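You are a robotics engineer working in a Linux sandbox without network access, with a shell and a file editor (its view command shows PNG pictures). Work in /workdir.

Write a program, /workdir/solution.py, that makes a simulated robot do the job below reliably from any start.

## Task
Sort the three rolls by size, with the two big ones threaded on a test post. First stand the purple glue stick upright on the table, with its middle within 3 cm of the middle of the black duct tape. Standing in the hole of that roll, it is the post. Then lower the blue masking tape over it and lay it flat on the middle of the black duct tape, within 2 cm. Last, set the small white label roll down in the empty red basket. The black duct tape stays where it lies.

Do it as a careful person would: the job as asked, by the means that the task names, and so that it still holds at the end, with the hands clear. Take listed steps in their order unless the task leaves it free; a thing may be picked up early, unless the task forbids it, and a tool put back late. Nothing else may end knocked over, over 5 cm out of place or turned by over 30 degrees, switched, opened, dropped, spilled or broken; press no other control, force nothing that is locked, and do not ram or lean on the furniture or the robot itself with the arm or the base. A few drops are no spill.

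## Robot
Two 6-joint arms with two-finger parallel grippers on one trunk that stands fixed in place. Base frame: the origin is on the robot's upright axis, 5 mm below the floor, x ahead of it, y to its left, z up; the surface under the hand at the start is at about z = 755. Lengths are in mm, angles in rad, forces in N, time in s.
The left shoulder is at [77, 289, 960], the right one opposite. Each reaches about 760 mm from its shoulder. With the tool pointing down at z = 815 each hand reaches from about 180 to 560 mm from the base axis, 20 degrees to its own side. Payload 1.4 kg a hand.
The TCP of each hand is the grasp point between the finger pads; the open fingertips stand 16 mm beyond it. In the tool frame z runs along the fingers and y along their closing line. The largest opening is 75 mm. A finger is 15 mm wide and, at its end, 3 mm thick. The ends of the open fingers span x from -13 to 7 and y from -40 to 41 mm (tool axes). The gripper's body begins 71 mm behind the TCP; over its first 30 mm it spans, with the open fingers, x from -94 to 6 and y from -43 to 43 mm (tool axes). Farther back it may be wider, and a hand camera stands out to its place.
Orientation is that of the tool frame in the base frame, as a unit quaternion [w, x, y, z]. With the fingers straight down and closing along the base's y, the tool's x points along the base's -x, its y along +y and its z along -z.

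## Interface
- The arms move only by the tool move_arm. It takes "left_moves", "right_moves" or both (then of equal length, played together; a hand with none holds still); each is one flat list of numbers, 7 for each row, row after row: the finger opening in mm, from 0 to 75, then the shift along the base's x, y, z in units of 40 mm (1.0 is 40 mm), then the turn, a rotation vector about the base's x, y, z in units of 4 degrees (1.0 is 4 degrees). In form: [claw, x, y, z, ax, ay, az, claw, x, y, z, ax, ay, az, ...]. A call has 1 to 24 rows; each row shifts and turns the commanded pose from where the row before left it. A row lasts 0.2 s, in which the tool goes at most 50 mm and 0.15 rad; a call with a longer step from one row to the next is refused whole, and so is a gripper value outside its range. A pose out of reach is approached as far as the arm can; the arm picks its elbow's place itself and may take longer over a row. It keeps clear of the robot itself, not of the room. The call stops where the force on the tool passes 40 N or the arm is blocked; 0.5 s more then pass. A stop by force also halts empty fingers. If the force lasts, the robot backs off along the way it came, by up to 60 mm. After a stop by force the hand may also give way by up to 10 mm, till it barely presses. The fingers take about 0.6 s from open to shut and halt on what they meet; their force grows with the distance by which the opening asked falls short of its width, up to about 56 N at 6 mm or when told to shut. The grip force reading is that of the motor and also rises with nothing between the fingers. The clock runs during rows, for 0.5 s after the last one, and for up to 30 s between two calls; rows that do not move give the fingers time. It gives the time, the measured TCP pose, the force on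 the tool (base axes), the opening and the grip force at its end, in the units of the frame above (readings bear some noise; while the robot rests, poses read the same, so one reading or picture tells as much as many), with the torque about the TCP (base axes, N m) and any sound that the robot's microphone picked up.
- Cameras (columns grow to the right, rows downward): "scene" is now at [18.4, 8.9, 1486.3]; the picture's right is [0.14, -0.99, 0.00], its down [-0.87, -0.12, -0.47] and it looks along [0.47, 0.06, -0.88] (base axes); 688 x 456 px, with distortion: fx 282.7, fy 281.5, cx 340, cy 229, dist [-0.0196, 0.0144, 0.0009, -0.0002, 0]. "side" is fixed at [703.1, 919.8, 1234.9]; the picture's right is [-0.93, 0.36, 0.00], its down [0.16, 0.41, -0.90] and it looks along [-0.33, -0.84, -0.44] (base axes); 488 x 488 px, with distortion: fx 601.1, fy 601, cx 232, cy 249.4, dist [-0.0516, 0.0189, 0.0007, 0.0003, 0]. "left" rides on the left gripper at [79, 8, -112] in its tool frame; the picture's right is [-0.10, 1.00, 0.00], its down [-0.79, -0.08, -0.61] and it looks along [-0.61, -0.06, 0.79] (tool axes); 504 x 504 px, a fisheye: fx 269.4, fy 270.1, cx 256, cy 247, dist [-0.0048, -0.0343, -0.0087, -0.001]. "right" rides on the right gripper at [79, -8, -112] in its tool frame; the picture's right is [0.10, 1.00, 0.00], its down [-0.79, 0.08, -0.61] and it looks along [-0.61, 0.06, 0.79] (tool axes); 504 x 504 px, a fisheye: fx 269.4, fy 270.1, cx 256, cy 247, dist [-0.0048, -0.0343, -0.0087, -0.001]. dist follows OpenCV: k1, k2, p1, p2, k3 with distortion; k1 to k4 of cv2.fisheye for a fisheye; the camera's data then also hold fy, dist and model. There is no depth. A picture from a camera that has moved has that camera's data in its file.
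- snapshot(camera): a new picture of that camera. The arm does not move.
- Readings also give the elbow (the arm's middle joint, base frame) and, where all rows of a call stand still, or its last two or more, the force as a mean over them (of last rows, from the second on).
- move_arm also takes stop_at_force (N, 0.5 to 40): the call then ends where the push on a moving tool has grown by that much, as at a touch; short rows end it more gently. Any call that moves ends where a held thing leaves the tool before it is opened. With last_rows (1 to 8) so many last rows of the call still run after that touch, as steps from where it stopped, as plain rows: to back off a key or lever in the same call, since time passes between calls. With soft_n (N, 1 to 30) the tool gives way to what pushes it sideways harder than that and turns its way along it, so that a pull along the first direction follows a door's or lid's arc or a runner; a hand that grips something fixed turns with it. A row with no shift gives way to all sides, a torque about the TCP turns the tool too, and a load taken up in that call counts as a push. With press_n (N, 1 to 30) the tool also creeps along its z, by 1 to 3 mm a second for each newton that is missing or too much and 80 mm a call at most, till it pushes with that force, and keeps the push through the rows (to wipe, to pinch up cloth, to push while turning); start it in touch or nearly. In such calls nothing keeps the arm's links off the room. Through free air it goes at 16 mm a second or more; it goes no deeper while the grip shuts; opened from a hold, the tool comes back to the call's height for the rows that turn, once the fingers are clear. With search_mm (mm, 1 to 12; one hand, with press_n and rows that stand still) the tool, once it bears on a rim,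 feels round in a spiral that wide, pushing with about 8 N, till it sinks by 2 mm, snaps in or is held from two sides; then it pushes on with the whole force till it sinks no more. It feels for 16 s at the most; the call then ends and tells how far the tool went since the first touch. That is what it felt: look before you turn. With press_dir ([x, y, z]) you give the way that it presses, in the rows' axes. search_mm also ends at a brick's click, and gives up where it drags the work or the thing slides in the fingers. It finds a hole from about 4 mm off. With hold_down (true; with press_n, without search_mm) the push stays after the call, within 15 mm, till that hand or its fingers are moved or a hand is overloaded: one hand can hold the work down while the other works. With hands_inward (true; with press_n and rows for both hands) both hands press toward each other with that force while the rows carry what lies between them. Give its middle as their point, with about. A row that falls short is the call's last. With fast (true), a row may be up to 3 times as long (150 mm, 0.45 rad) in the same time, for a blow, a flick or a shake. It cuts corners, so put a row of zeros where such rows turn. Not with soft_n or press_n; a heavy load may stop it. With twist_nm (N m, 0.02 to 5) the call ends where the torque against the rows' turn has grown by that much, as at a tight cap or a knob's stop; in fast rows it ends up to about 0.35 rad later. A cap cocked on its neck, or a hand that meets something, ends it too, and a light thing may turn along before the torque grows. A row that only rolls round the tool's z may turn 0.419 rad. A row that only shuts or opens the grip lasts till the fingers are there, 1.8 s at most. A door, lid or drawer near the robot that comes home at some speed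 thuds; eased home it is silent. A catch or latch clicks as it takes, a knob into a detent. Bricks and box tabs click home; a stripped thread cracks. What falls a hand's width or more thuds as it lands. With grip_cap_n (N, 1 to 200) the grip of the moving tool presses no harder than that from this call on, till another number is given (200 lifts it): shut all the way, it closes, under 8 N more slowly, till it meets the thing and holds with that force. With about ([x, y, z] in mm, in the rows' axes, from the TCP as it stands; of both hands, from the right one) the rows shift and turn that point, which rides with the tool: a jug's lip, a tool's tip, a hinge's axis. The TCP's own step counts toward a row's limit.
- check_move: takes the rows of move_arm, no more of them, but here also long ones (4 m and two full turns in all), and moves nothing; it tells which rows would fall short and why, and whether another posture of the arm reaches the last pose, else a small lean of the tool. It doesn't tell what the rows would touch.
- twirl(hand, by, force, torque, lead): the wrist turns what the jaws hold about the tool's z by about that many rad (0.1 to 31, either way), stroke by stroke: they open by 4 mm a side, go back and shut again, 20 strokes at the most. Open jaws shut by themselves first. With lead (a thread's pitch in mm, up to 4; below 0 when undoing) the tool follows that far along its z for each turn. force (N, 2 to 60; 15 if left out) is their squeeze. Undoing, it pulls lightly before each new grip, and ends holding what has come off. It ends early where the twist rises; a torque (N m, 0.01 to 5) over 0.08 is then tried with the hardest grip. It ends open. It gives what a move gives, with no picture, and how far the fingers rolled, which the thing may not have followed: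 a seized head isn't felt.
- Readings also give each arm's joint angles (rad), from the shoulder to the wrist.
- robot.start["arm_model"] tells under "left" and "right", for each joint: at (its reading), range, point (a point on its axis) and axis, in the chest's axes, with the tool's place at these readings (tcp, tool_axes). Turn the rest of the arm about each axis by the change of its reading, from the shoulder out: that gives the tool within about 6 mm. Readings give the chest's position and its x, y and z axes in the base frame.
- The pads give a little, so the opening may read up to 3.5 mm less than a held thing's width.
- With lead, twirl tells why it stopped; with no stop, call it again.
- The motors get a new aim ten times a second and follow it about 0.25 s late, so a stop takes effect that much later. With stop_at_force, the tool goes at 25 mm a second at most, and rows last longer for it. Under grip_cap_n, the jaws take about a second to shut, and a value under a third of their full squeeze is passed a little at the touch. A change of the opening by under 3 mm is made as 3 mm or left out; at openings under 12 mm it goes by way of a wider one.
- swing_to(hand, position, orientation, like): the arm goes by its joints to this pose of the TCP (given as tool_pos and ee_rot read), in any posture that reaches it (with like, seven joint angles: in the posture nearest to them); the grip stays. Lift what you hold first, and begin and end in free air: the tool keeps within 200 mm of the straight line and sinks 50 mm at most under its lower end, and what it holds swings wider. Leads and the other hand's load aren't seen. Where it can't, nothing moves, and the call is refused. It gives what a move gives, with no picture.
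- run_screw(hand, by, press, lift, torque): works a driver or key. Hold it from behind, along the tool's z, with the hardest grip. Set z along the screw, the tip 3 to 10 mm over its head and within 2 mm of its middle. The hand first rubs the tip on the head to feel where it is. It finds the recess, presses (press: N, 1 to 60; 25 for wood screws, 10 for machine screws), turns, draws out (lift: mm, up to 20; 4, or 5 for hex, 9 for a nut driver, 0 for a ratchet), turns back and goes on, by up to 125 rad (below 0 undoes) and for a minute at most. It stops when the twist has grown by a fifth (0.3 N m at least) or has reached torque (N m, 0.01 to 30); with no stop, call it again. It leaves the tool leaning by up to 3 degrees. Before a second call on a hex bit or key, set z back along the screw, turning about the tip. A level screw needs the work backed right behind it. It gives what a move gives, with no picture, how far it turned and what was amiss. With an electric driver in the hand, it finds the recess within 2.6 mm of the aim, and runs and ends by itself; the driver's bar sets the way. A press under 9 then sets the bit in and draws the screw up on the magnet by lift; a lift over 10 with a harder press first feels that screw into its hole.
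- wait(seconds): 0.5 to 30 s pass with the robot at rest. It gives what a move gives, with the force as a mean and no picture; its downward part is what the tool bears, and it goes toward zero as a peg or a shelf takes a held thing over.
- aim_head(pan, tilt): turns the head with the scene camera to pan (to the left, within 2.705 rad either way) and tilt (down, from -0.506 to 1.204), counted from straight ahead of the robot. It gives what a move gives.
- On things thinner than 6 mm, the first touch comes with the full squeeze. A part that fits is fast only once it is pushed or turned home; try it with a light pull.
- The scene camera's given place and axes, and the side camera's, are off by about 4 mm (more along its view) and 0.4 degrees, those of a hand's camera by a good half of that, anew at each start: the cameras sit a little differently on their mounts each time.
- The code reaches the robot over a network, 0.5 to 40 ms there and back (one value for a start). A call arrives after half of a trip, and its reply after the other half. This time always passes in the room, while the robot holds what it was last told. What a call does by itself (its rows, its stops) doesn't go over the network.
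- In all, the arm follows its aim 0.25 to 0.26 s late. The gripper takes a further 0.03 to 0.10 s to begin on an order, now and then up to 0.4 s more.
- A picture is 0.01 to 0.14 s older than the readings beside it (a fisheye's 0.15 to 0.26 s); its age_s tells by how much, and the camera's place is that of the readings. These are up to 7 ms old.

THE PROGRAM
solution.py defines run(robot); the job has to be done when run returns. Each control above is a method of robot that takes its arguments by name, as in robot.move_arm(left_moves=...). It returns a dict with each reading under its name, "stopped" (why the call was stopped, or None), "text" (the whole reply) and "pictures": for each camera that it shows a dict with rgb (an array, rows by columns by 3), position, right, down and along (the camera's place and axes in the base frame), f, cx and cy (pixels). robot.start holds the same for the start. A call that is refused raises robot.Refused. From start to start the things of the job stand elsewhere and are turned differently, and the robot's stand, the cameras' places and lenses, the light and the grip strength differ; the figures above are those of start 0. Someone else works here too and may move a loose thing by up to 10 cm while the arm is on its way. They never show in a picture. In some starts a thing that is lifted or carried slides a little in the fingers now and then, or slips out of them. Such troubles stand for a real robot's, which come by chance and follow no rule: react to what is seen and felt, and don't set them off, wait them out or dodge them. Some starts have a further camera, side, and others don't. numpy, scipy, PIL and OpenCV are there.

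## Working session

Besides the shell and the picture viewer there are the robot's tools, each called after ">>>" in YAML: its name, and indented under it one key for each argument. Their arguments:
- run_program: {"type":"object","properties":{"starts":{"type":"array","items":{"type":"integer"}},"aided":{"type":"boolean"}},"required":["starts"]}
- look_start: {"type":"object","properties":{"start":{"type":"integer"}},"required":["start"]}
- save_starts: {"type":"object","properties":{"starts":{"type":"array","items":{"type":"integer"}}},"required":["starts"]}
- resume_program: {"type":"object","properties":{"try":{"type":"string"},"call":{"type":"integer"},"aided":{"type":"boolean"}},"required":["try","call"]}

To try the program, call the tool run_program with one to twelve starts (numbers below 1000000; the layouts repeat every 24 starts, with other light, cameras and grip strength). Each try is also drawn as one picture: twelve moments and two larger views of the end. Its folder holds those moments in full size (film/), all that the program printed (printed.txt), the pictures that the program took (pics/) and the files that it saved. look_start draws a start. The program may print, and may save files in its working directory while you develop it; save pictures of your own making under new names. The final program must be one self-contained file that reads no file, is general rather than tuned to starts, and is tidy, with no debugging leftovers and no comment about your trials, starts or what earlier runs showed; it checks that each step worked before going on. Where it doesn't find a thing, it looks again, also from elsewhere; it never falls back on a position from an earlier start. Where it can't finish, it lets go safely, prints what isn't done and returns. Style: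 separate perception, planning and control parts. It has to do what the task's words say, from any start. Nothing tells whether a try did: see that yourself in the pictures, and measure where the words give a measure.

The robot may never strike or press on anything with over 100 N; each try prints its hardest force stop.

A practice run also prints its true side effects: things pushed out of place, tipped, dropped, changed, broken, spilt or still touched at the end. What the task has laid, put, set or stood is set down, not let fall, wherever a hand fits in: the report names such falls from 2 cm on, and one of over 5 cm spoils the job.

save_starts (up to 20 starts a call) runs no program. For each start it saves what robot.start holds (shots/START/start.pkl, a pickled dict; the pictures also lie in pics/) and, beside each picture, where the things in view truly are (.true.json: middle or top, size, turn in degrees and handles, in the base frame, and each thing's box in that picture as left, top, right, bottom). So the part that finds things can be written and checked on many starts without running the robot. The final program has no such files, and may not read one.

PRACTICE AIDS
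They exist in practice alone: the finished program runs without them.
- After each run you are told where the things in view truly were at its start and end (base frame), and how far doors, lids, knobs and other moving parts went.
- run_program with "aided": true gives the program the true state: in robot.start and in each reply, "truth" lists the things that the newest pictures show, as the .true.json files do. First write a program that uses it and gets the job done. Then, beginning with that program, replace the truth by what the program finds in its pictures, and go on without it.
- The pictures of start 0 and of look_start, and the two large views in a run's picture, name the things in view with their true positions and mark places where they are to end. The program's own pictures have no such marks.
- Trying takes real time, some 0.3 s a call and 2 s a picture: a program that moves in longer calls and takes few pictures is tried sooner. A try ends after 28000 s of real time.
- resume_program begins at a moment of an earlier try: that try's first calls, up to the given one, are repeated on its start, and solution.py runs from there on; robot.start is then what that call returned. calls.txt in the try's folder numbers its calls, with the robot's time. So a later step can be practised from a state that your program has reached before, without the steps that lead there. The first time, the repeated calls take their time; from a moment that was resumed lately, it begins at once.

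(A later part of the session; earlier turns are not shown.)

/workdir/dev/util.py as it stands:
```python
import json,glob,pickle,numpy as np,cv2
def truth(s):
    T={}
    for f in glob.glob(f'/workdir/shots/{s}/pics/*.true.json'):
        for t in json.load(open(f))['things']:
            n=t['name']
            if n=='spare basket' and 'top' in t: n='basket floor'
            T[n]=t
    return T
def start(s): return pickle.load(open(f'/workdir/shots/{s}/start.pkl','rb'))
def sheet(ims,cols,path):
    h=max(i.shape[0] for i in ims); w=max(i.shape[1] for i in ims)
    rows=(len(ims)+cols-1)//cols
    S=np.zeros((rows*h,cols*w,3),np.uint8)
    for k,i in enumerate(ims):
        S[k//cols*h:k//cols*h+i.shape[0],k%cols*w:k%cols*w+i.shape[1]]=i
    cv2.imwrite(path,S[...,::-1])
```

View /workdir/dev/a.png

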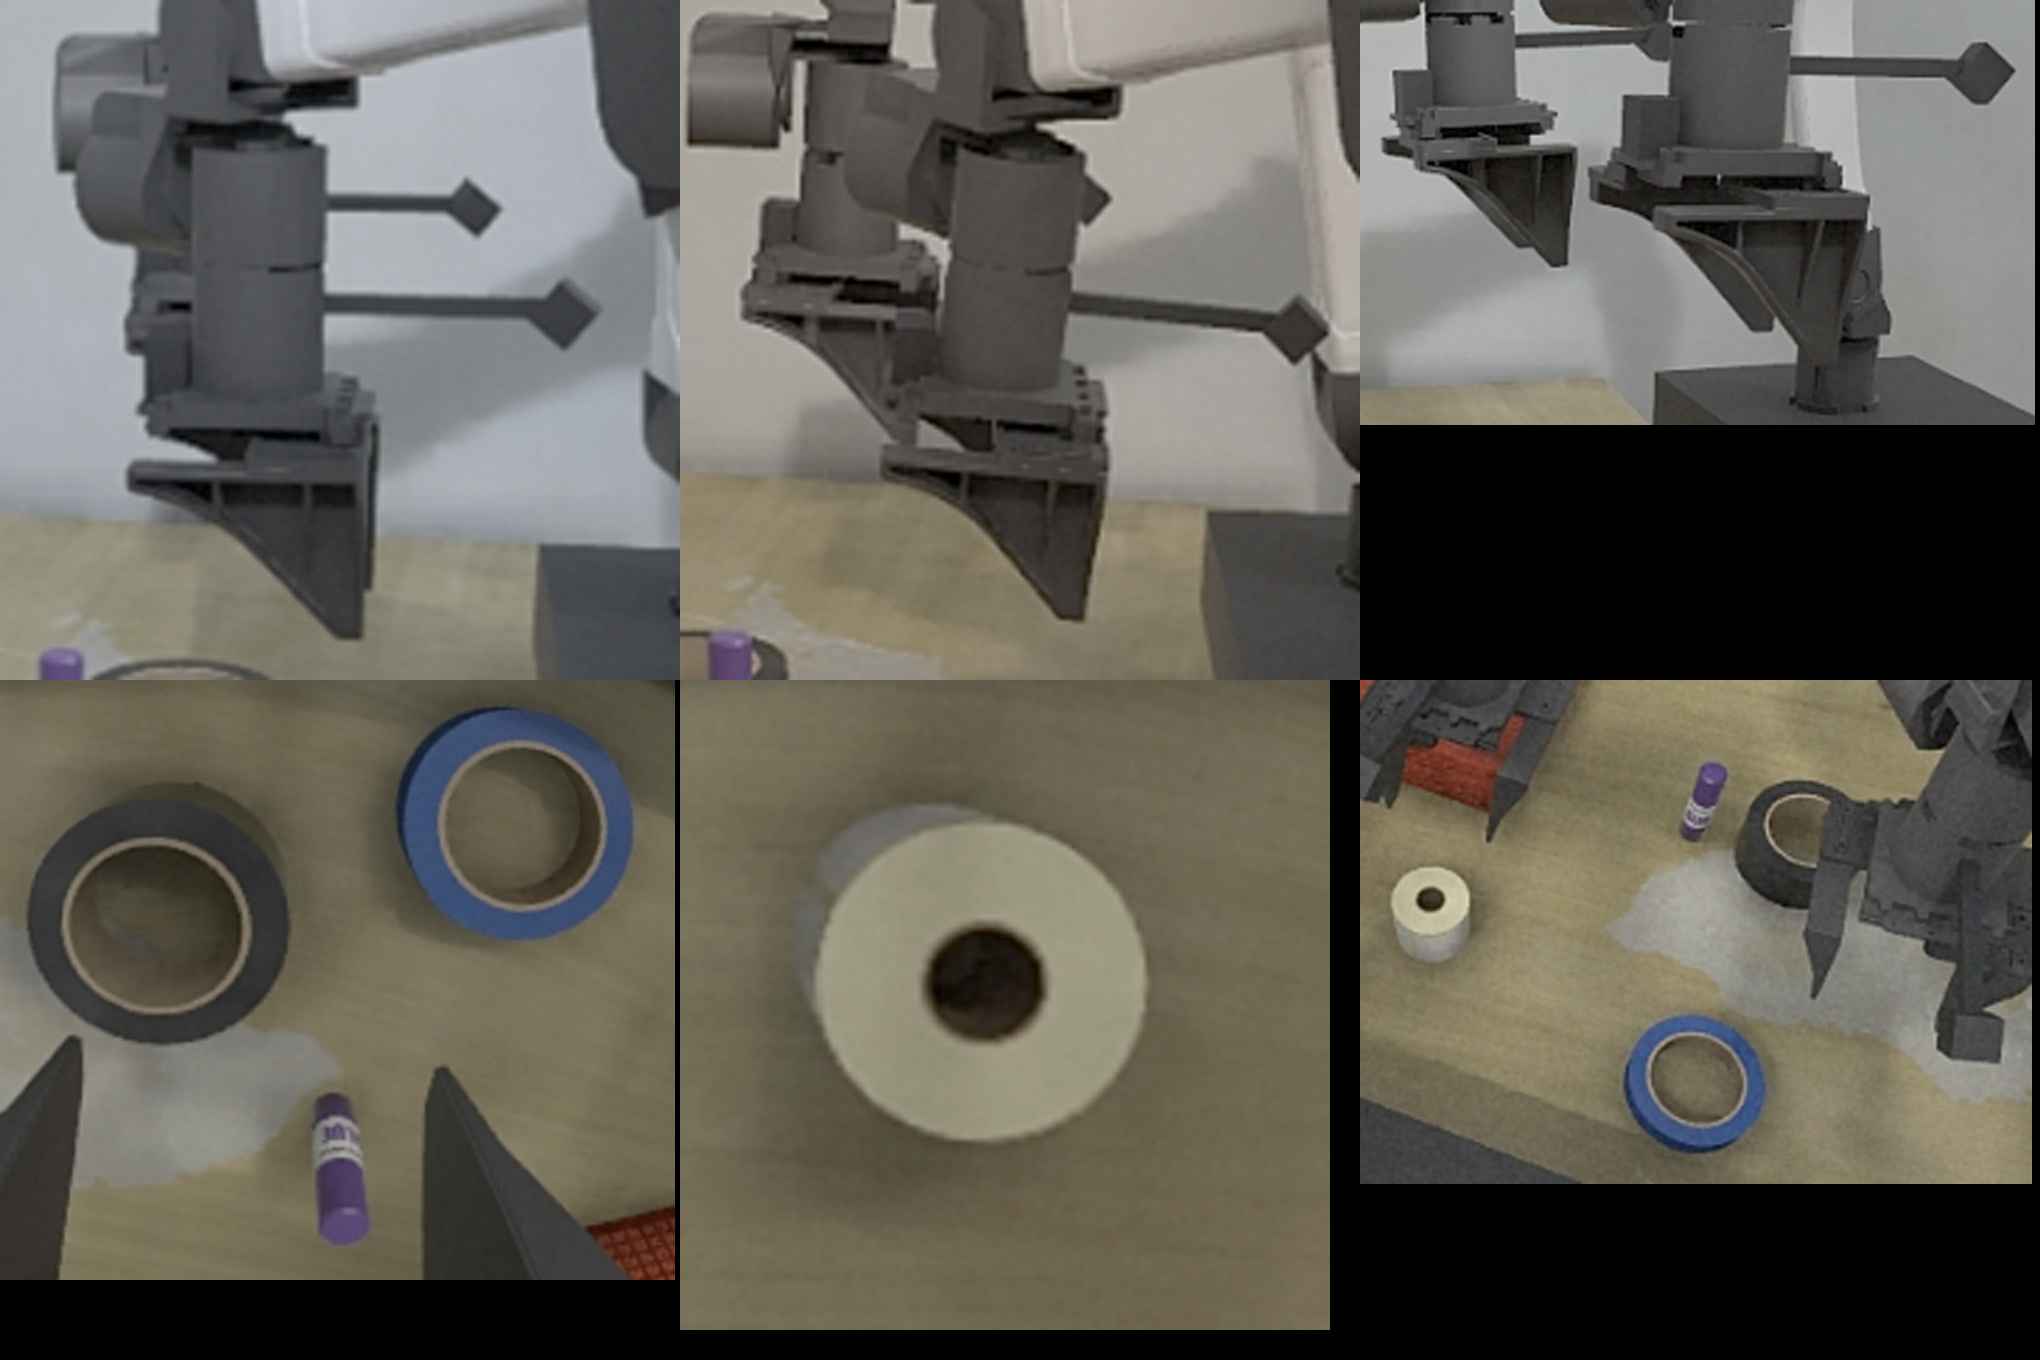

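```bash
cd /workdir/dev; cat > geo.py <<'E'
import numpy as np, cv2
from scipy.spatial.transform import Rotation as Rot
class Cam:
    def __init__(s,p):
        s.rgb=p['rgb']; s.p=np.array(p['position'],float)
        R=np.array([p['right'],p['down'],p['along']],float).T
        s.R=Rot.from_matrix(R).as_matrix()
        s.f=np.array([p['f'],p.get('fy',p['f'])]); s.c=np.array([p['cx'],p['cy']]); s.d=np.array(p['dist']); s.fish=p['model']=='fisheye'
    def proj(s,P,R=None,p=None):
        R=s.R if R is None else R; p=s.p if p is None else p
        q=(np.asarray(P,float)-p)@R
        if s.fish:
            r=np.hypot(q[...,0],q[...,1]); th=np.arctan2(r,q[...,2]); t2=th*th
            td=th*(1+t2*(s.d[0]+t2*(s.d[1]+t2*(s.d[2]+t2*s.d[3]))))
            xy=q[...,:2]*(td/np.maximum(r,1e-9))[...,None]
        else:
            x=q[...,0]/q[...,2];y=q[...,1]/q[...,2];r2=x*x+y*y;k1,k2,p1,p2,k3=s.d
            g=1+r2*(k1+r2*(k2+r2*k3))
            xy=np.stack([x*g+2*p1*x*y+p2*(r2+2*x*x),y*g+p1*(r2+2*y*y)+2*p2*x*y],-1)
        return xy*s.f+s.c
def circ(c,r,n=60):
    a=np.linspace(0,2*np.pi,n,endpoint=False)
    return np.asarray(c,float)+r*np.stack([np.cos(a),np.sin(a),0*a],1)
def overlay(cam,T,k=2,g=.7,R=None,p=None):
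    im=cv2.resize((255*(cam.rgb/255.)**g).astype(np.uint8),None,fx=k,fy=k,interpolation=cv2.INTER_CUBIC)
    for n,rs in [('masking tape',(56,38)),('duct tape',(57.5,38)),('spare label roll',(34,12.5)),('glue stick cap',(12,)),('glue stick',(12,))]:
        if n not in T: continue
        t=T[n]
        z=t['foot_top_z'][0 if n=='glue stick' else 1]
        for r in rs:
            for u in cam.proj(circ([*t['centre'][:2],z],r),R,p):
                u=(u+.5)*k-.5
                cv2.circle(im,(int(round(u[0])),int(round(u[1]))),0,(0,255,0),-1)
    return im
E
python3 -c "
from util import *
from geo import *
ims=[]
for s in (0,4):
    for c in ('scene','right','left'):
        im=overlay(Cam(start(s)['pictures'][c]),truth(s))
        ims.append(im[:700,300:1000] if c=='right' else im[:700,:700] if c=='left' else im[100:800,400:1100])
sheet(ims,3,'a.png')
"
```

```text
(no output)
```

View /workdir/dev/a.png

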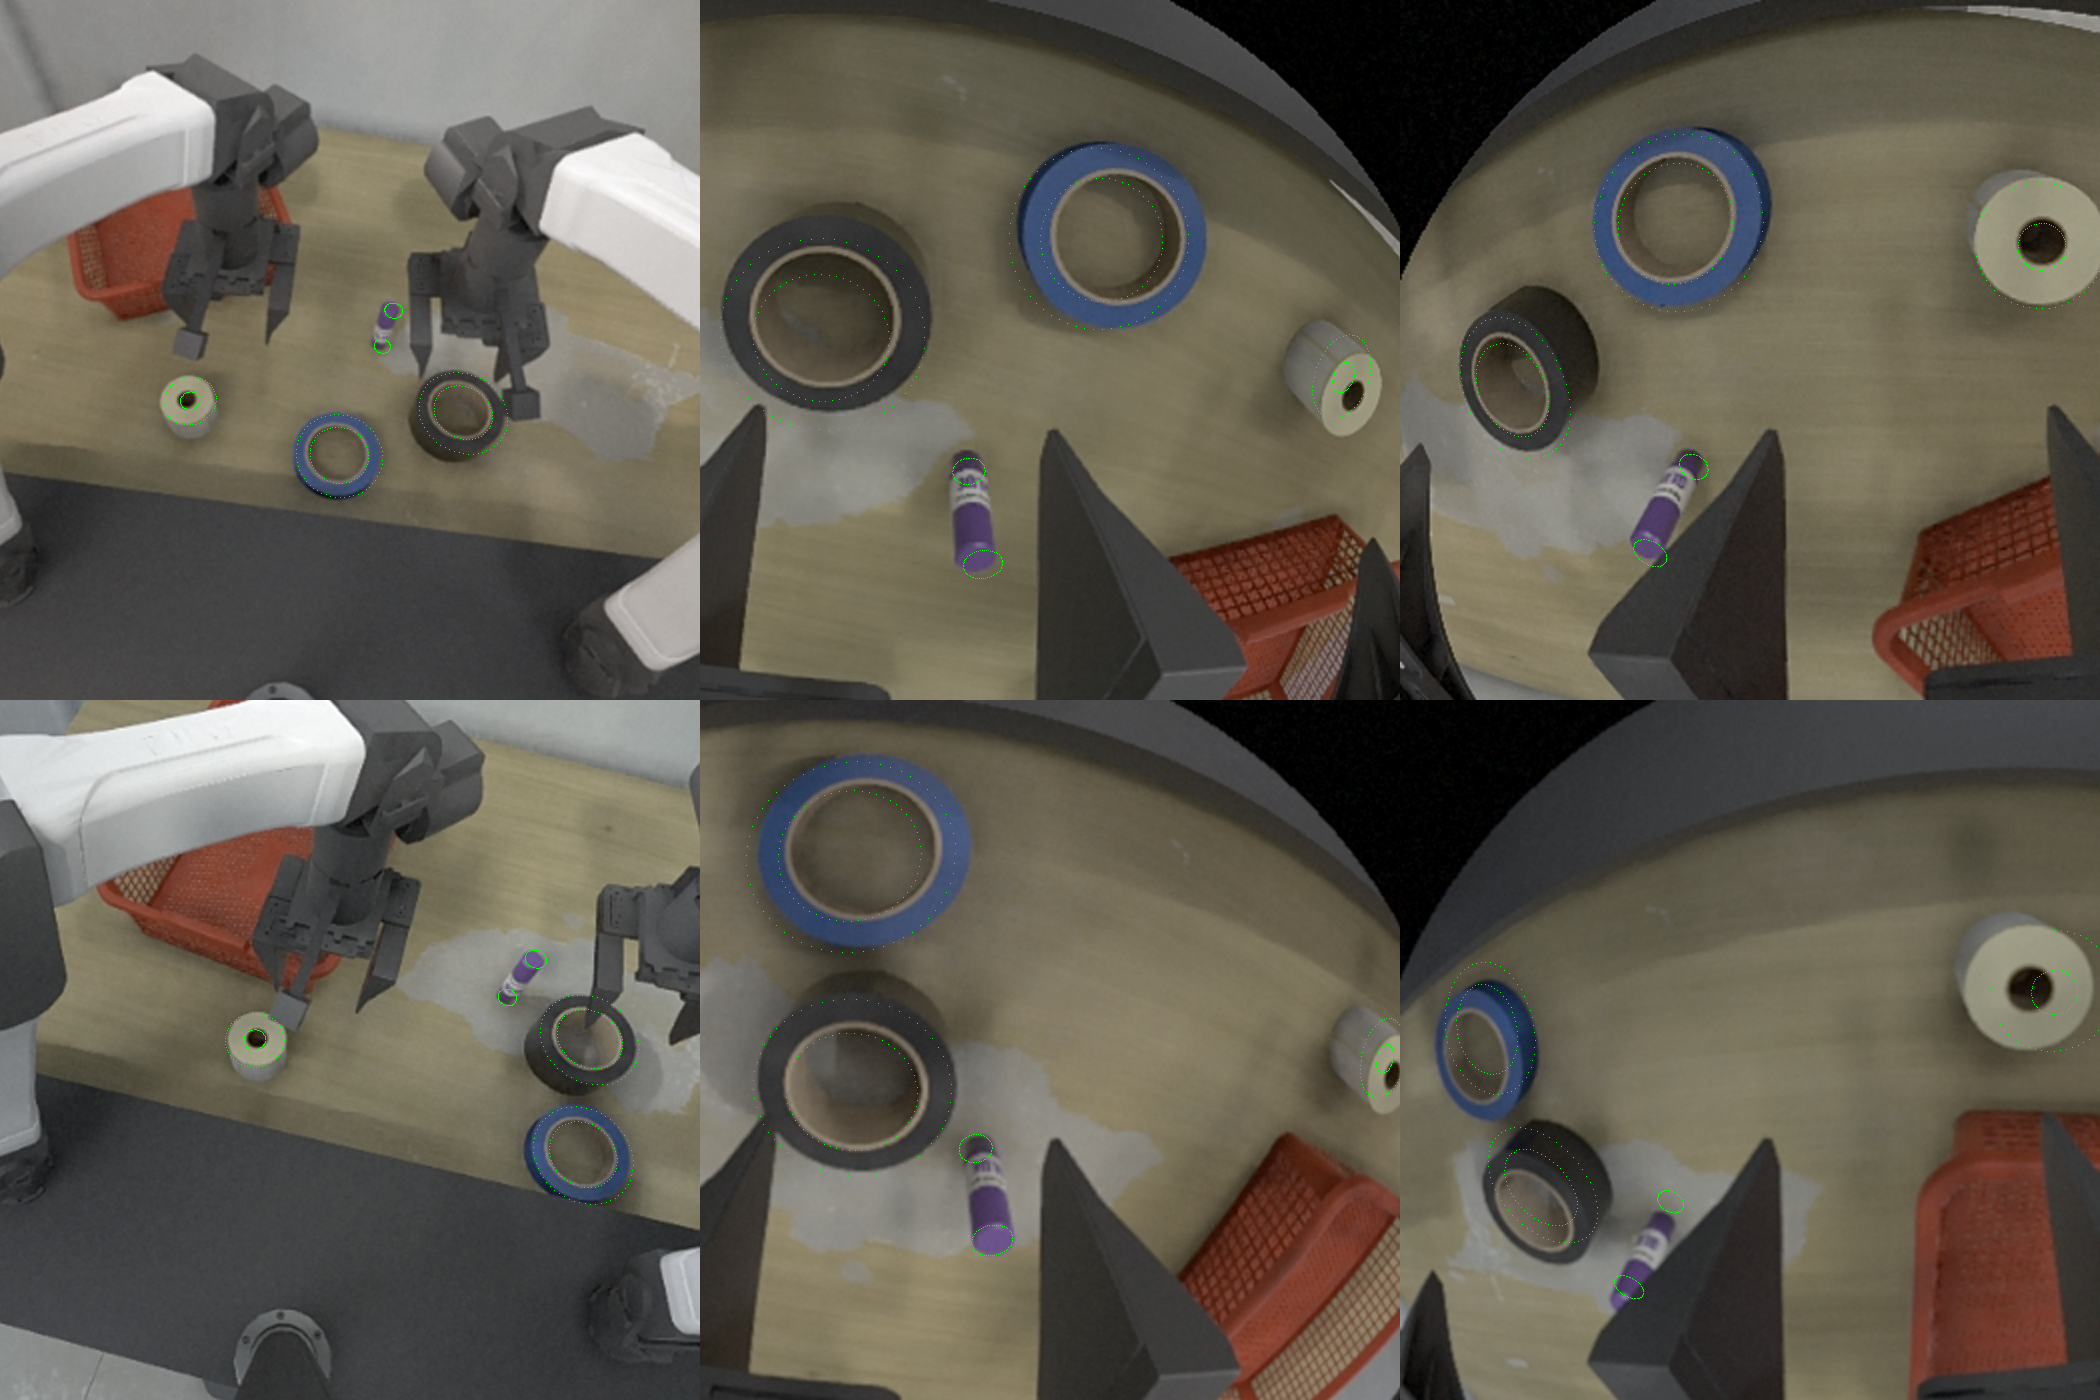

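```bash
cd /workdir; cat > solution.py <<'E'
import numpy as np, pickle, time
from scipy.spatial.transform import Rotation as Rot
LOG=[]
def show(tag,r):
    LOG.append((tag,{k:(dict(v) if k=='pictures' else v) for k,v in r.items()}))
    print(tag,'t',r.get('t'),'stop',r.get('stopped'),list(r['pictures']),'real',round(time.time()%1000,1))
    for h in ('left','right'):
        if h+'_tool_pos' in r: print('   ',h,r[h+'_tool_pos'],r[h+'_ee_rot'],r[h+'_force'],r[h+'_grip_width'],r[h+'_grasp_force'])
def rows(g,d,n,w=(0,0,0)):
    return ([g]+[x/40/n for x in d]+[x/4/n for x in w])*n
def run(robot):
    show('start',robot.start)
    print(dir(robot))
    r=robot.move_arm(left_moves=rows(75,(-70,400,80),12),right_moves=rows(75,(-50,-400,80),12)); show('park',r); print(r['text']); print(r.keys())
    r=robot.aim_head(pan=0,tilt=1.0); show('head',r); print(r['text'])
    r=robot.snapshot(camera='scene'); show('snap',r); print(r['text'],r.keys())
    r=robot.move_arm(right_moves=rows(75,(150,400,-130),12)); show('go',r)
    r=robot.wait(seconds=1); show('wait',r)
    for k in range(2):
        r=robot.move_arm(right_moves=rows(75,(0,0,0),1)); show('zero',r)
    for d in [(2,0,0)]*4+[(-2,0,0)]*4+[(0,2,0)]*4+[(0,-2,0)]*4+[(0,0,2)]*4+[(0,0,-2)]*4:
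        r=robot.move_arm(right_moves=rows(75,d,1)); show(str(d),r)
    r=robot.check_move(right_moves=rows(75,(300,0,-100),3)); print(r)
    r=robot.move_arm(right_moves=rows(40,(0,0,0),1)); show('g40',r)
    r=robot.move_arm(right_moves=rows(0,(0,0,0),1)); show('g0',r)
    pickle.dump(LOG,open('log.pkl','wb'))
E
```

```text
(no output)
```

>>> run_program:
  starts: [0]
  aided: true

```text
start 0: the program ran to its end; ended at 29 s after 34 calls; force stops 0; side effects: none; picture: runs/002_start0/film.png
truly, at the start (base frame, mm): glue stick middle [447.0, -84.0, 797.0], turned -97.0 degrees; sorting table top [500.0, -172.0, 755.0], turned -97.0 degrees; masking tape middle [262.0, -34.0, 768.0], turned 69.0 degrees; duct tape middle [334.0, -188.0, 779.0], turned -97.0 degrees; spare label roll middle [298.0, 167.0, 783.0], turned -117.0 degrees; spare basket top [634.0, 264.0, 759.0], turned -156.0 degrees; glue stick cap middle [447.0, -84.0, 835.0], turned -97.0 degrees; spare basket middle [634.0, 264.0, 815.0], turned -156.0 degrees
truly, at the end (base frame, mm): glue stick middle [447.0, -84.0, 797.0], turned -97.0 degrees; sorting table top [500.0, -172.0, 755.0], turned -97.0 degrees; masking tape middle [262.0, -34.0, 768.0], turned 69.0 degrees; duct tape middle [334.0, -188.0, 779.0], turned -97.0 degrees; spare label roll middle [298.0, 167.0, 783.0], turned -117.0 degrees; spare basket top [634.0, 264.0, 759.0], turned -156.0 degrees; glue stick cap middle [447.0, -84.0, 835.0], turned -97.0 degrees; spare basket middle [634.0, 264.0, 815.0], turned -156.0 degrees
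top None [] real 528.2
    left [256.9, 454.1, 1035.2] [0.002, -0.003, 1.0, 0.006] [-3.0, -2.1, -2.0] 75.0 0.0
    right [407.0, -70.7, 902.0] [-0.006, 0.003, 1.0, 0.002] [3.8, 3.0, 0.4] 75.0 0.0
(0, 0, -2) t 26.0 stop None [] real 528.6
    left [256.9, 454.1, 1035.2] [0.002, -0.003, 1.0, 0.006] [-2.5, -2.2, -2.5] 75.0 0.1
    right [407.0, -70.7, 899.5] [-0.005, 0.003, 1.0, 0.002] [4.8, 2.7, 0.0] 75.0 0.1
(0, 0, -2) t 26.7 stop None [] real 529.2
    left [256.9, 454.1, 1035.2] [0.002, -0.003, 1.0, 0.006] [-2.5, -2.0, -2.4] 75.0 0.1
    right [407.2, -70.7, 897.9] [-0.005, 0.003, 1.0, 0.002] [5.1, 3.9, 0.8] 75.0 0.1
{'stopped': None, 'text': 'right hand would fall short: row 1, 2, 3 (row 1: joint 4 at its end (1 is at the shoulder); short by 38.0 mm and 0.0 rad; no clear posture reaches the last pose from here)', 'right hand would fall short': 'row 1, 2, 3 (row 1: joint 4 at its end (1 is at the shoulder); short by 38.0 mm and 0.0 rad; no clear posture reaches the last pose from here)', 'truth': [{'name': 'glue stick', 'centre': [447.0, -84.0, 797.0], 'size': [24.0, 24.0, 84.0], 'yaw': -97.0, 'tilt': 0, 'foot_top_z': [755.0, 839.0]}, {'name': 'sorting table', 'top': [500.0, -172.0, 755.0], 'size': [1340.0, 715.0], 'yaw': -97.0}, {'name': 'masking tape', 'centre': [262.0, -34.0, 768.0], 'size': [112.0, 112.0, 25.0], 'yaw': 69.0, 'tilt': 0, 'foot_top_z': [755.0, 780.0]}, {'name': 'duct tape', 'centre': [334.0, -188.0, 779.0], 'size': [115.0, 115.0, 48.0], 'yaw': -97.0, 'tilt': 0, 'foot_top_z': [755.0, 803.0]}, {'name': 'spare label roll', 'centre': [298.0, 167.0, 783.0], 'size': [68.0, 68.0, 56.0], 'yaw': -117.0, 'tilt': 0, 'foot_top_z': [755.0, 811.0]}, {'name': 'spare basket', 'top': [634.0, 264.0, 759.0], 'size': [320.0, 244.0], 'yaw': -156.0}, {'name': 'glue stick cap',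 'centre': [447.0, -84.0, 835.0], 'size': [24.0, 24.0, 34.0], 'yaw': -97.0, 'tilt': 0, 'foot_top_z': [818.0, 852.0]}, {'name': 'spare basket', 'centre': [634.0, 264.0, 815.0], 'size': [394.0, 314.0, 120.0], 'yaw': -156.0, 'tilt': 0, 'foot_top_z': [755.0, 875.0]}], 'pictures': {}}
g40 t 27.6 stop None [] real 529.7
    left [256.9, 454.1, 1035.2] [0.002, -0.003, 1.0, 0.006] [-2.5, -2.8, -3.2] 75.0 0.1
    right [407.0, -70.8, 897.3] [-0.005, 0.003, 1.0, 0.002] [5.6, 3.2, 0.2] 40.0 0.1
g0 t 28.8 stop None [] real 530.2
    left [256.9, 454.1, 1035.2] [0.002, -0.003, 1.0, 0.006] [-1.9, -1.7, -2.3] 75.0 0.0
    right [407.0, -70.9, 897.3] [-0.005, 0.003, 1.0, 0.002] [5.3, 4.3, 0.5] 0.0 43.0
```

```bash
cd /workdir; ls -R runs/002_start0 | head -40; cat runs/002_start0/printed.txt | grep -v '^    left \[256.9' | cut -c1-900 | head -130; head -5 runs/002_start0/calls.txt | cut -c1-300
```

```text
runs/002_start0:
calls.txt
film
film.png
log.pkl
pics
printed.txt
solution.py

runs/002_start0/film:
00_0s.png
01_4s.png
02_4s.png
03_9s.png
04_9s.png
05_15s.png
06_15s.png
07_20s.png
08_20s.png
09_26s.png
10_26s.png
11_29s.png

runs/002_start0/pics:
000_left.json
000_left.png
000_right.json
000_right.png
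000_scene.json
000_scene.png
000_side.json
000_side.png
003_scene.json
003_scene.png
start t 0.0 stop None ['scene', 'right', 'left', 'side'] real 512.8
    left [319.6, 100.1, 967.6] [0.003, -0.001, 1.0, 0.002] [-0.1, -0.1, -0.1] 75.0 0.0
    right [302.0, -142.1, 967.8] [0.0, 0.001, 1.0, 0.004] [-1.0, -0.2, -0.3] 75.0 0.1
['Refused', '__class__', '__copy__', '__deepcopy__', '__delattr__', '__dict__', '__dir__', '__doc__', '__eq__', '__firstlineno__', '__format__', '__ge__', '__getattr__', '__getattribute__', '__getstate__', '__gt__', '__hash__', '__init__', '__init_subclass__', '__le__', '__lt__', '__module__', '__ne__', '__new__', '__reduce__', '__reduce_ex__', '__repr__', '__setattr__', '__sizeof__', '__static_attributes__', '__str__', '__subclasshook__', '__weakref__', '_answer', '_n', 'start']
park t 2.7 stop None [] real 514.5
    right [256.6, -472.9, 1032.5] [0.0, 0.003, 1.0, -0.003] [-1.4, 1.9, -1.7] 75.0 0.0
t: 2.7
left_tool_pos: [256.9, 454.1, 1035.2]
left_ee_rot: [0.002, -0.003, 1.0, 0.006]
left_force: [-2.5, -1.7, -2.9]
left_ft_torque: [0.02, -0.02, 0.04]
left_grip_width: 75.0
left_grasp_force: 0.0
left_joint angles: [-0.564, 0.063, 0.0, 1.539, 1.529, 1.58, -0.56]
left_elbow: [91.0, 320.0, 1223.1]
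left hand out of reach, approached as far as the arm can: row 11 (row 11: joint 4 at its end (1 is at the shoulder); short by 12.0 mm and 0.0 rad)
right_tool_pos: [256.6, -472.9, 1032.5]
right_ee_rot: [0.0, 0.003, 1.0, -0.003]
right_force: [-1.4, 1.9, -1.7]
right_ft_torque: [-0.06, 0.05, -0.01]
right_grip_width: 75.0
right_grasp_force: 0.0
right_joint angles: [-0.621, 0.108, 0.0, 1.503, 1.527, 1.576, -0.613]
right_elbow: [99.0, -327.8, 1221.9]
right hand out of reach, approached as far as the arm can: row 11 (row 11: joint 4 at its end (1 is at the shoulder); short by 38.0 mm and 0.0 rad)
left joints allow a turn about the tool's z of: [1.396, -2.793]
right joints allow a turn about the tool's z of: [2.793, -1.396]
chest position: [-0.0, -0.1, 959.9]
chest axes: [[1.0, 0.0, 0.0], [0.0, 1.0, 0.0], [0.0, 0.0, 1.0]]
head pan, tilt: [0.138, 1.08]
dict_keys(['stopped', 'text', 't', 'left_tool_pos', 'left_ee_rot', 'left_force', 'left_ft_torque', 'left_grip_width', 'left_grasp_force', 'left_joint angles', 'left_elbow', 'left hand out of reach, approached as far as the arm can', 'right_tool_pos', 'right_ee_rot', 'right_force', 'right_ft_torque', 'right_grip_width', 'right_grasp_force', 'right_joint angles', 'right_elbow', 'right hand out of reach, approached as far as the arm can', "left joints allow a turn about the tool's z of", "right joints allow a turn about the tool's z of", 'chest position', 'chest axes', 'head pan, tilt', 'truth', 'pictures'])
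head t 3.8 stop None [] real 515.1
    left [257.0, 454.1, 1035.2] [0.003, -0.003, 1.0, 0.006] [-2.1, -1.9, -1.6] 75.0 0.1
    right [256.7, -472.9, 1032.5] [0.001, 0.003, 1.0, -0.003] [-2.0, 1.8, -1.1] 75.0 0.1
t: 3.8
left_tool_pos: [257.0, 454.1, 1035.2]
left_ee_rot: [0.003, -0.003, 1.0, 0.006]
left_force: [-2.1, -1.9, -1.6]
left_ft_torque: [0.11, -0.04, 0.01]
left_grip_width: 75.0
left_grasp_force: 0.1
left_joint angles: [-0.564, 0.063, 0.0, 1.539, 1.529, 1.58, -0.559]
left_elbow: [91.0, 320.0, 1223.1]
right_tool_pos: [256.7, -472.9, 1032.5]
right_ee_rot: [0.001, 0.003, 1.0, -0.003]
right_force: [-2.0, 1.8, -1.1]
right_ft_torque: [-0.07, 0.03, -0.02]
right_grip_width: 75.0
right_grasp_force: 0.1
right_joint angles: [-0.621, 0.108, 0.0, 1.503, 1.527, 1.576, -0.613]
right_elbow: [99.0, -327.8, 1221.9]
chest position: [-0.0, -0.1, 959.9]
chest axes: [[1.0, 0.0, 0.0], [0.0, 1.0, 0.0], [0.0, 0.0, 1.0]]
head pan, tilt: [0.002, 1.0]
snap t None stop None ['scene'] real 515.6
taken dict_keys(['stopped', 'text', 'taken', 'truth', 'pictures'])
go t 6.8 stop None [] real 517.2
    right [407.9, -73.6, 906.1] [0.004, 0.001, 1.0, 0.008] [-7.8, -4.0, -2.4] 75.0 0.0
wait t 8.2 stop None [] real 518.0
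    right [408.0, -73.2, 906.2] [0.005, 0.001, 1.0, 0.008] [-3.9, -2.3, -0.4] 75.0 0.0
zero t 9.0 stop None [] real 518.4
    right [408.0, -73.2, 906.2] [0.005, 0.001, 1.0, 0.008] [-3.2, -3.1, -0.3] 75.0 0.0
zero t 9.7 stop None [] real 519.0
    right [408.0, -73.2, 906.2] [0.005, 0.001, 1.0, 0.008] [-4.4, -2.8, -1.3] 75.0 0.1
(2, 0, 0) t 10.4 stop None [] real 519.4
    right [409.5, -72.9, 905.8] [0.003, 0.001, 1.0, 0.007] [-8.4, -5.6, -1.8] 75.0 0.0
(2, 0, 0) t 11.1 stop None [] real 519.8
    right [411.9, -71.6, 905.6] [0.004, 0.001, 1.0, 0.008] [-6.3, -2.4, -2.0] 75.0 0.1
(2, 0, 0) t 11.8 stop None [] real 520.1
    right [414.4, -70.7, 905.6] [0.004, 0.002, 1.0, 0.008] [-6.4, -4.4, -1.5] 75.0 0.0
(2, 0, 0) t 12.5 stop None [] real 520.5
    right [416.2, -70.6, 906.1] [0.003, 0.003, 1.0, 0.008] [-9.0, -4.5, -2.2] 75.0 0.0
(-2, 0, 0) t 13.2 stop None [] real 520.9
    right [415.7, -70.1, 905.9] [0.004, 0.002, 1.0, 0.008] [2.0, 0.8, 1.1] 75.0 0.2
(-2, 0, 0) t 13.9 stop None [] real 521.3
    right [413.0, -71.6, 901.8] [-0.002, 0.002, 1.0, 0.004] [3.3, 1.4, 0.4] 75.0 0.0
(-2, 0, 0) t 14.7 stop None [] real 521.7
    right [410.1, -72.5, 898.2] [-0.006, 0.001, 1.0, 0.002] [4.8, 3.6, 0.4] 75.0 0.1
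(-2, 0, 0) t 15.4 stop None [] real 522.3
    right [409.1, -72.7, 897.3] [-0.006, 0.001, 1.0, 0.002] [6.2, 3.2, 1.4] 75.0 0.1
(0, 2, 0) t 16.1 stop None [] real 522.8
    right [408.2, -72.3, 897.1] [-0.007, 0.001, 1.0, 0.002] [-1.9, -1.8, -1.9] 75.0 0.0
(0, 2, 0) t 16.8 stop None [] real 523.2
    right [407.1, -69.5, 896.9] [-0.006, 0.001, 1.0, 0.002] [2.0, 0.4, -0.8] 75.0 0.1
(0, 2, 0) t 17.5 stop None [] real 523.6
    right [407.2, -68.8, 897.4] [-0.005, 0.001, 1.0, 0.003] [-3.6, -3.2, -1.5] 75.0 0.0
(0, 2, 0) t 18.2 stop None [] real 524.0
    right [408.7, -65.6, 900.5] [0.0, 0.001, 1.0, 0.005] [-3.3, -1.9, -0.8] 75.0 0.1
(0, -2, 0) t 18.9 stop None [] real 524.5
    right [409.1, -65.8, 900.7] [0.0, 0.001, 1.0, 0.005] [4.4, 2.3, -0.3] 75.0 0.1
(0, -2, 0) t 19.6 stop None [] real 524.9
    right [409.3, -66.4, 900.6] [0.0, 0.002, 1.0, 0.005] [3.4, 1.4, 0.3] 75.0 0.0
(0, -2, 0) t 20.3 stop None [] real 525.3
    right [408.0, -68.4, 898.6] [-0.004, 0.003, 1.0, 0.003] [5.1, 2.5, 1.2] 75.0 0.0
(0, -2, 0) t 21.1 stop None [] real 525.9
    right [408.3, -69.4, 898.5] [-0.004, 0.003, 1.0, 0.003] [4.6, 3.1, 0.5] 75.0 0.2
(0, 0, 2) t 21.8 stop None [] real 526.3
    right [407.9, -69.4, 899.0] [-0.004, 0.003, 1.0, 0.003] [5.1, 3.8, 0.6] 75.0 0.0
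(0, 0, 2) t 22.5 stop None [] real 526.7
    right [406.9, -70.6, 899.1] [-0.007, 0.003, 1.0, 0.001] [-0.2, 0.6, -2.3] 75.0 0.0
(0, 0, 2) t 23.2 stop None [] real 527.0
    right [406.4, -70.8, 900.6] [-0.008, 0.003, 1.0, 0.0] [0.6, 0.7, -1.8] 75.0 0.0
(0, 0, 2) t 23.9 stop None [] real 527.4
    right [405.5, -71.3, 901.9] [-0.009, 0.003, 1.0, 0.0] [0.9, 1.2, -2.5] 75.0 0.1
(0, 0, -2) t 24.6 stop None [] real 527.8
    right [405.7, -71.0, 901.9] [-0.008, 0.003, 1.0, 0.001] [4.6, 2.1, -0.8] 75.0 0.1
(0, 0, -2) t 25.3 stop None [] real 528.2
    right [407.0, -70.7, 902.0] [-0.006, 0.003, 1.0, 0.002] [3.8, 3.0, 0.4] 75.0 0.0
(0, 0, -2) t 26.0 stop None [] real 528.6
    right [407.0, -70.7, 899.5] [-0.005, 0.003, 1.0, 0.002] [4.8, 2.7, 0.0] 75.0 0.1
(0, 0, -2) t 26.7 stop None [] real 529.2
    right [407.2, -70.7, 897.9] [-0.005, 0.003, 1.0, 0.002] [5.1, 3.9, 0.8] 75.0 0.1
{'stopped': None, 'text': 'right hand would fall short: row 1, 2, 3 (row 1: joint 4 at its end (1 is at the shoulder); short by 38.0 mm and 0.0 rad; no clear posture reaches the last pose from here)', 'right hand would fall short': 'row 1, 2, 3 (row 1: joint 4 at its end (1 is at the shoulder); short by 38.0 mm and 0.0 rad; no clear posture reaches the last pose from here)', 'truth': [{'name': 'glue stick', 'centre': [447.0, -84.0, 797.0], 'size': [24.0, 24.0, 84.0], 'yaw': -97.0, 'tilt': 0, 'foot_top_z': [755.0, 839.0]}, {'name': 'sorting table', 'top': [500.0, -172.0, 755.0], 'size': [1340.0, 715.0], 'yaw': -97.0}, {'name': 'masking tape', 'centre': [262.0, -34.0, 768.0], 'size': [112.0, 112.0, 25.0], 'yaw': 69.0, 'tilt': 0, 'foot_top_z': [755.0, 780.0]}, {'name': 'duct tape', 'centre': [334.0, -188.0, 779.0], 'size': [115.0, 115.0, 48.0], 'yaw': -97.0, 'tilt': 0, 'foot_top_z': [755.0,
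g40 t 27.6 stop None [] real 529.7
    right [407.0, -70.8, 897.3] [-0.005, 0.003, 1.0, 0.002] [5.6, 3.2, 0.2] 40.0 0.1
g0 t 28.8 stop None [] real 530.2
    right [407.0, -70.9, 897.3] [-0.005, 0.003, 1.0, 0.002] [5.3, 4.3, 0.5] 0.0 43.0
1 2.7 s move_arm
2 3.8 s aim_head
3 3.8 s snapshot
4 6.8 s move_arm
5 8.2 s wait
```

View /workdir/runs/002_start0/film.png

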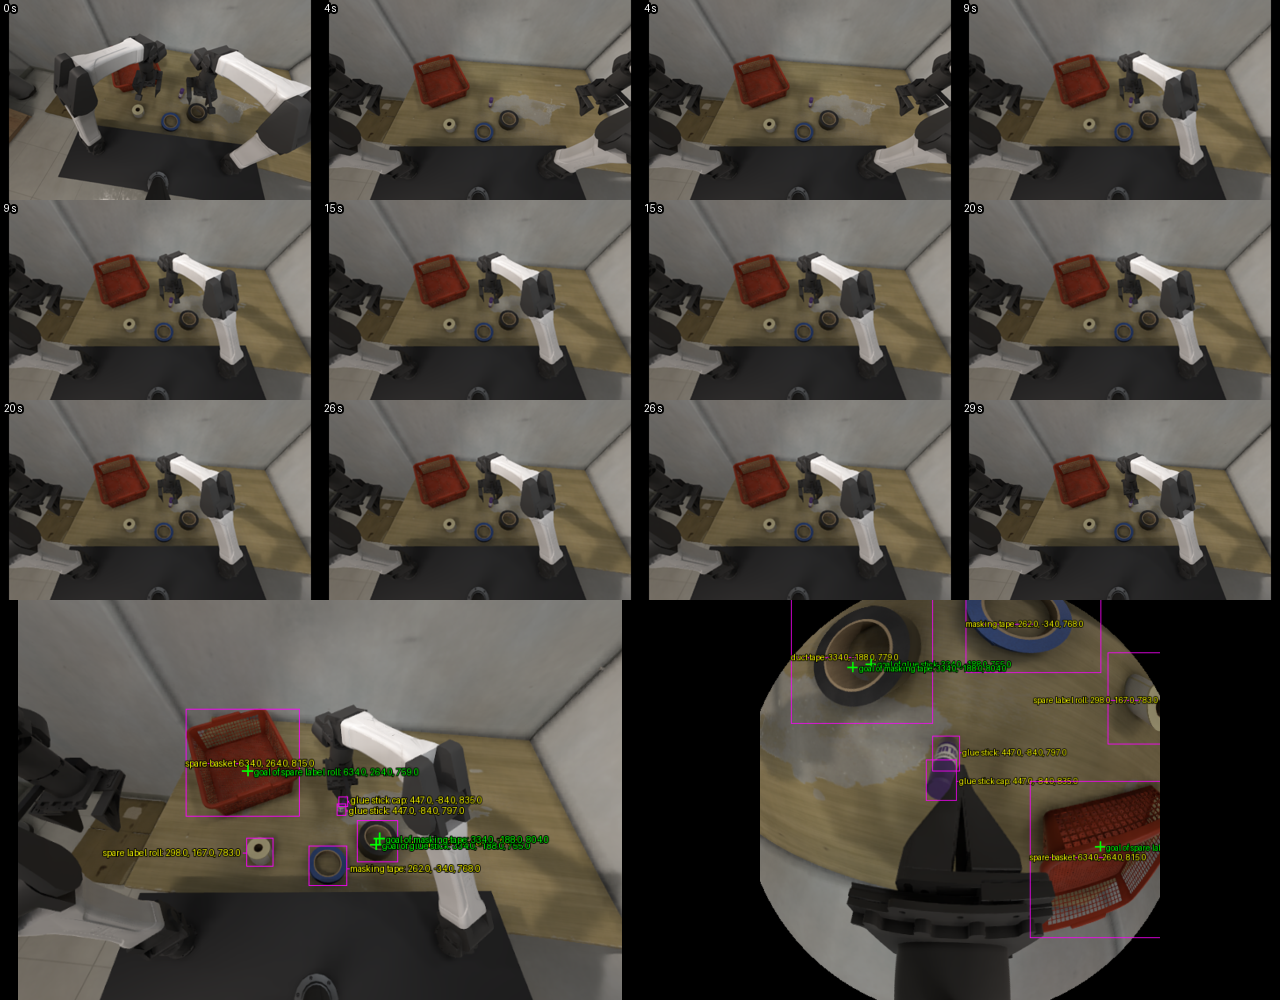

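```bash
cd /workdir/dev; cat > kin.py <<'E'
import numpy as np
from scipy.spatial.transform import Rotation as Rot
UP=np.array([0,0,1.])
def unit(v): v=np.asarray(v,float); return v/np.linalg.norm(v,axis=-1,keepdims=True)
class Kin:
    def __init__(s,start,h):
        m=start['arm_model'][h]; s.m=m
        s.chest=np.array(start['chest position'])
        s.P=np.array(m['point'])+s.chest; s.A=np.array(m['axis']); s.at=np.array(m['at'])
        s.tcp=np.array(m['tcp'])+s.chest; s.R=Rot.from_matrix(np.array(m['tool_axes']).T).as_matrix()
    def fk(s,q):
        p=s.tcp.copy(); R=s.R.copy()
        for j in (6,5,4,3,1,0):
            T=Rot.from_rotvec(unit(s.A[j])*(q[j]-s.at[j])).as_matrix()
            p=s.P[j]+T@(p-s.P[j]); R=T@R
        return p,R
    def ik(s,p,R,q0):
        from scipy.optimize import least_squares
        def f(q):
            a,b=s.fk(q); return np.r_[a-p,200*Rot.from_matrix(b@R.T).as_rotvec(),q[2]]
        return least_squares(f,q0).x
def quat(q): return Rot.from_quat([*q[1:],q[0]]).as_matrix()
E
python3 -c "
from kin import *
import pickle
np.set_printoptions(precision=2,suppress=True,linewidth=150)
L=pickle.load(open('../runs/002_start0/log.pkl','rb'))
K=Kin(L[0][1],'right')
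for t,r in L:
    if 't' not in r: continue
    p,R=K.fk(r['right_joint angles'])
    print(t,p-r['right_tool_pos'],np.degrees(Rot.from_matrix(R@quat(r['right_ee_rot']).T).as_rotvec()),np.array(r['right_joint angles'])*1000)
for h in ('left','right'):
    K=Kin(L[0][1],h)
    print((K.P-K.tcp)@K.R, np.linalg.norm(np.diff(K.P,axis=0),axis=1))
"
```

```text
start [-0.3  -0.16  0.02] [-0.02  0.01  0.01] [ 501.  204.    0. 1648. 1286. 1564.  503.]
park [ 0.06 -0.16 -0.29] [-0.02  0.01 -0.11] [-621.  108.    0. 1503. 1527. 1576. -613.]
head [-0.04 -0.16 -0.29] [-0.02  0.12 -0.11] [-621.  108.    0. 1503. 1527. 1576. -613.]
go [-0.09 -0.36 -0.55] [-0.09  0.03  0.01] [ 520.  735.    0. 1114. 1279. 1562.  522.]
wait [-0.34  0.11  0.1 ] [-0.01 -0.    0.13] [ 522.  733.    0. 1114. 1278. 1562.  522.]
zero [-0.34  0.11  0.1 ] [-0.01 -0.    0.13] [ 522.  733.    0. 1114. 1278. 1562.  522.]
zero [-0.34  0.11  0.1 ] [-0.01 -0.    0.13] [ 522.  733.    0. 1114. 1278. 1562.  522.]
(2, 0, 0) [ 0.27  0.06 -0.05] [ 0.05 -0.13  0.01] [ 520.  745.    0. 1096. 1286. 1562.  522.]
(2, 0, 0) [-0.03 -0.03  0.15] [-0.04 -0.07  0.01] [ 520.  756.    0. 1077. 1293. 1562.  522.]
(2, 0, 0) [ 0.29 -0.29  0.37] [-0.04 -0.07  0.01] [ 518.  770.    0. 1052. 1304. 1562.  522.]
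(2, 0, 0) [-0.17 -0.11 -0.06] [-0.07 -0.13  0.07] [ 517.  778.    0. 1038. 1311. 1562.  522.]
(-2, 0, 0) [ 0.1  -0.26 -0.37] [-0.07 -0.02  0.01] [ 518.  778.    0. 1040. 1309. 1562.  522.]
(-2, 0, 0) [ 0.02 -0.34 -0.33] [ 0.02 -0.06  0.01] [ 518.  778.    0. 1058. 1304. 1562.  522.]
(-2, 0, 0) [-0.02 -0.16  0.14] [-0.01 -0.07  0.01] [ 520.  775.    0. 1077. 1297. 1562.  522.]
(-2, 0, 0) [ 0.17 -0.42 -0.28] [-0.06  0.03  0.01] [ 520.  773.    0. 1086. 1292. 1562.  522.]
(0, 2, 0) [ 0.07 -0.31  0.08] [-0.09 -0.04 -0.05] [ 522.  771.    0. 1089. 1292. 1562.  525.]
(0, 2, 0) [-0.04 -0.18 -0.3 ] [-0.04 -0.02  0.01] [ 529.  771.    0. 1091. 1288. 1562.  531.]
(0, 2, 0) [0.07 0.25 0.34] [-0.07 -0.05  0.07] [ 531.  771.    0. 1086. 1290. 1562.  532.]
(0, 2, 0) [ 0.26 -0.32  0.1 ] [ 0.02 -0.02  0.01] [ 534.  771.    0. 1073. 1292. 1562.  536.]
(0, -2, 0) [-0.14 -0.12 -0.1 ] [ 0.02 -0.02  0.01] [ 534.  771.    0. 1073. 1292. 1562.  536.]
(0, -2, 0) [ 0.13 -0.22 -0.  ] [ 0.02 -0.02  0.01] [ 532.  771.    0. 1073. 1292. 1562.  536.]
(0, -2, 0) [-0.28  0.29  0.07] [-0.01 -0.04  0.07] [ 531.  771.    0. 1082. 1292. 1562.  536.]
(0, -2, 0) [ 0.35 -0.28  0.17] [-0.01 -0.04  0.07] [ 527.  771.    0. 1082. 1292. 1562.  532.]
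(0, 0, 2) [-0.09  0.2  -0.36] [-0.04  0.01  0.18] [ 529.  770.    0. 1084. 1292. 1562.  532.]
(0, 0, 2) [-0.08 -0.14 -0.18] [-0.01  0.01  0.06] [ 527.  770.    0. 1084. 1299. 1562.  532.]
(0, 0, 2) [-0.17 -0.28 -0.55] [0.02 0.05 0.06] [ 527.  770.    0. 1080. 1306. 1562.  532.]
(0, 0, 2) [ 0.11 -0.14  0.14] [ 0.02 -0.07  0.06] [ 527.  766.    0. 1079. 1311. 1562.  532.]
(0, 0, -2) [ 0.33 -0.2   0.06] [-0.04 -0.05  0.06] [ 527.  766.    0. 1079. 1309. 1562.  532.]
(0, 0, -2) [-0.35 -0.14 -0.16] [-0.07  0.03  0.06] [ 527.  766.    0. 1079. 1306. 1562.  532.]
(0, 0, -2) [0.2  0.19 0.2 ] [ 0.02 -0.    0.06] [ 527.  766.    0. 1087. 1295. 1562.  532.]
(0, 0, -2) [-0.48 -0.1   0.12] [-0.04  0.1   0.06] [ 527.  766.    0. 1094. 1290. 1562.  532.]
g40 [-0.32 -0.02 -0.29] [-0.04  0.1   0.06] [ 527.  766.    0. 1098. 1286. 1562.  532.]
g0 [-0.16 -0.21 -0.33] [-0.14  0.04  0.07] [ 527.  766.    0. 1098. 1286. 1564.  532.]
[[ 259.83  199.8    48.01]
 [ 242.95  188.92    7.16]
 [ 242.95  188.92    7.16]
 [ 166.11  139.56 -240.54]
 [ -44.25    0.35 -240.29]
 [ -76.98  -21.83 -166.31]
 [ -44.03   -0.01 -130.99]] [ 45.53   0.   264.   252.25  83.88  53.  ]
[[ 241.56 -158.89   47.48]
 [ 224.09 -148.93    6.66]
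 [ 224.09 -148.93    6.66]
 [ 176.99 -120.96 -251.64]
 [ -43.75    0.51 -240.31]
 [ -78.63   19.1  -166.27]
 [ -44.07    0.04 -131.01]] [ 45.51   0.   264.04 252.22  83.93  52.92]
```

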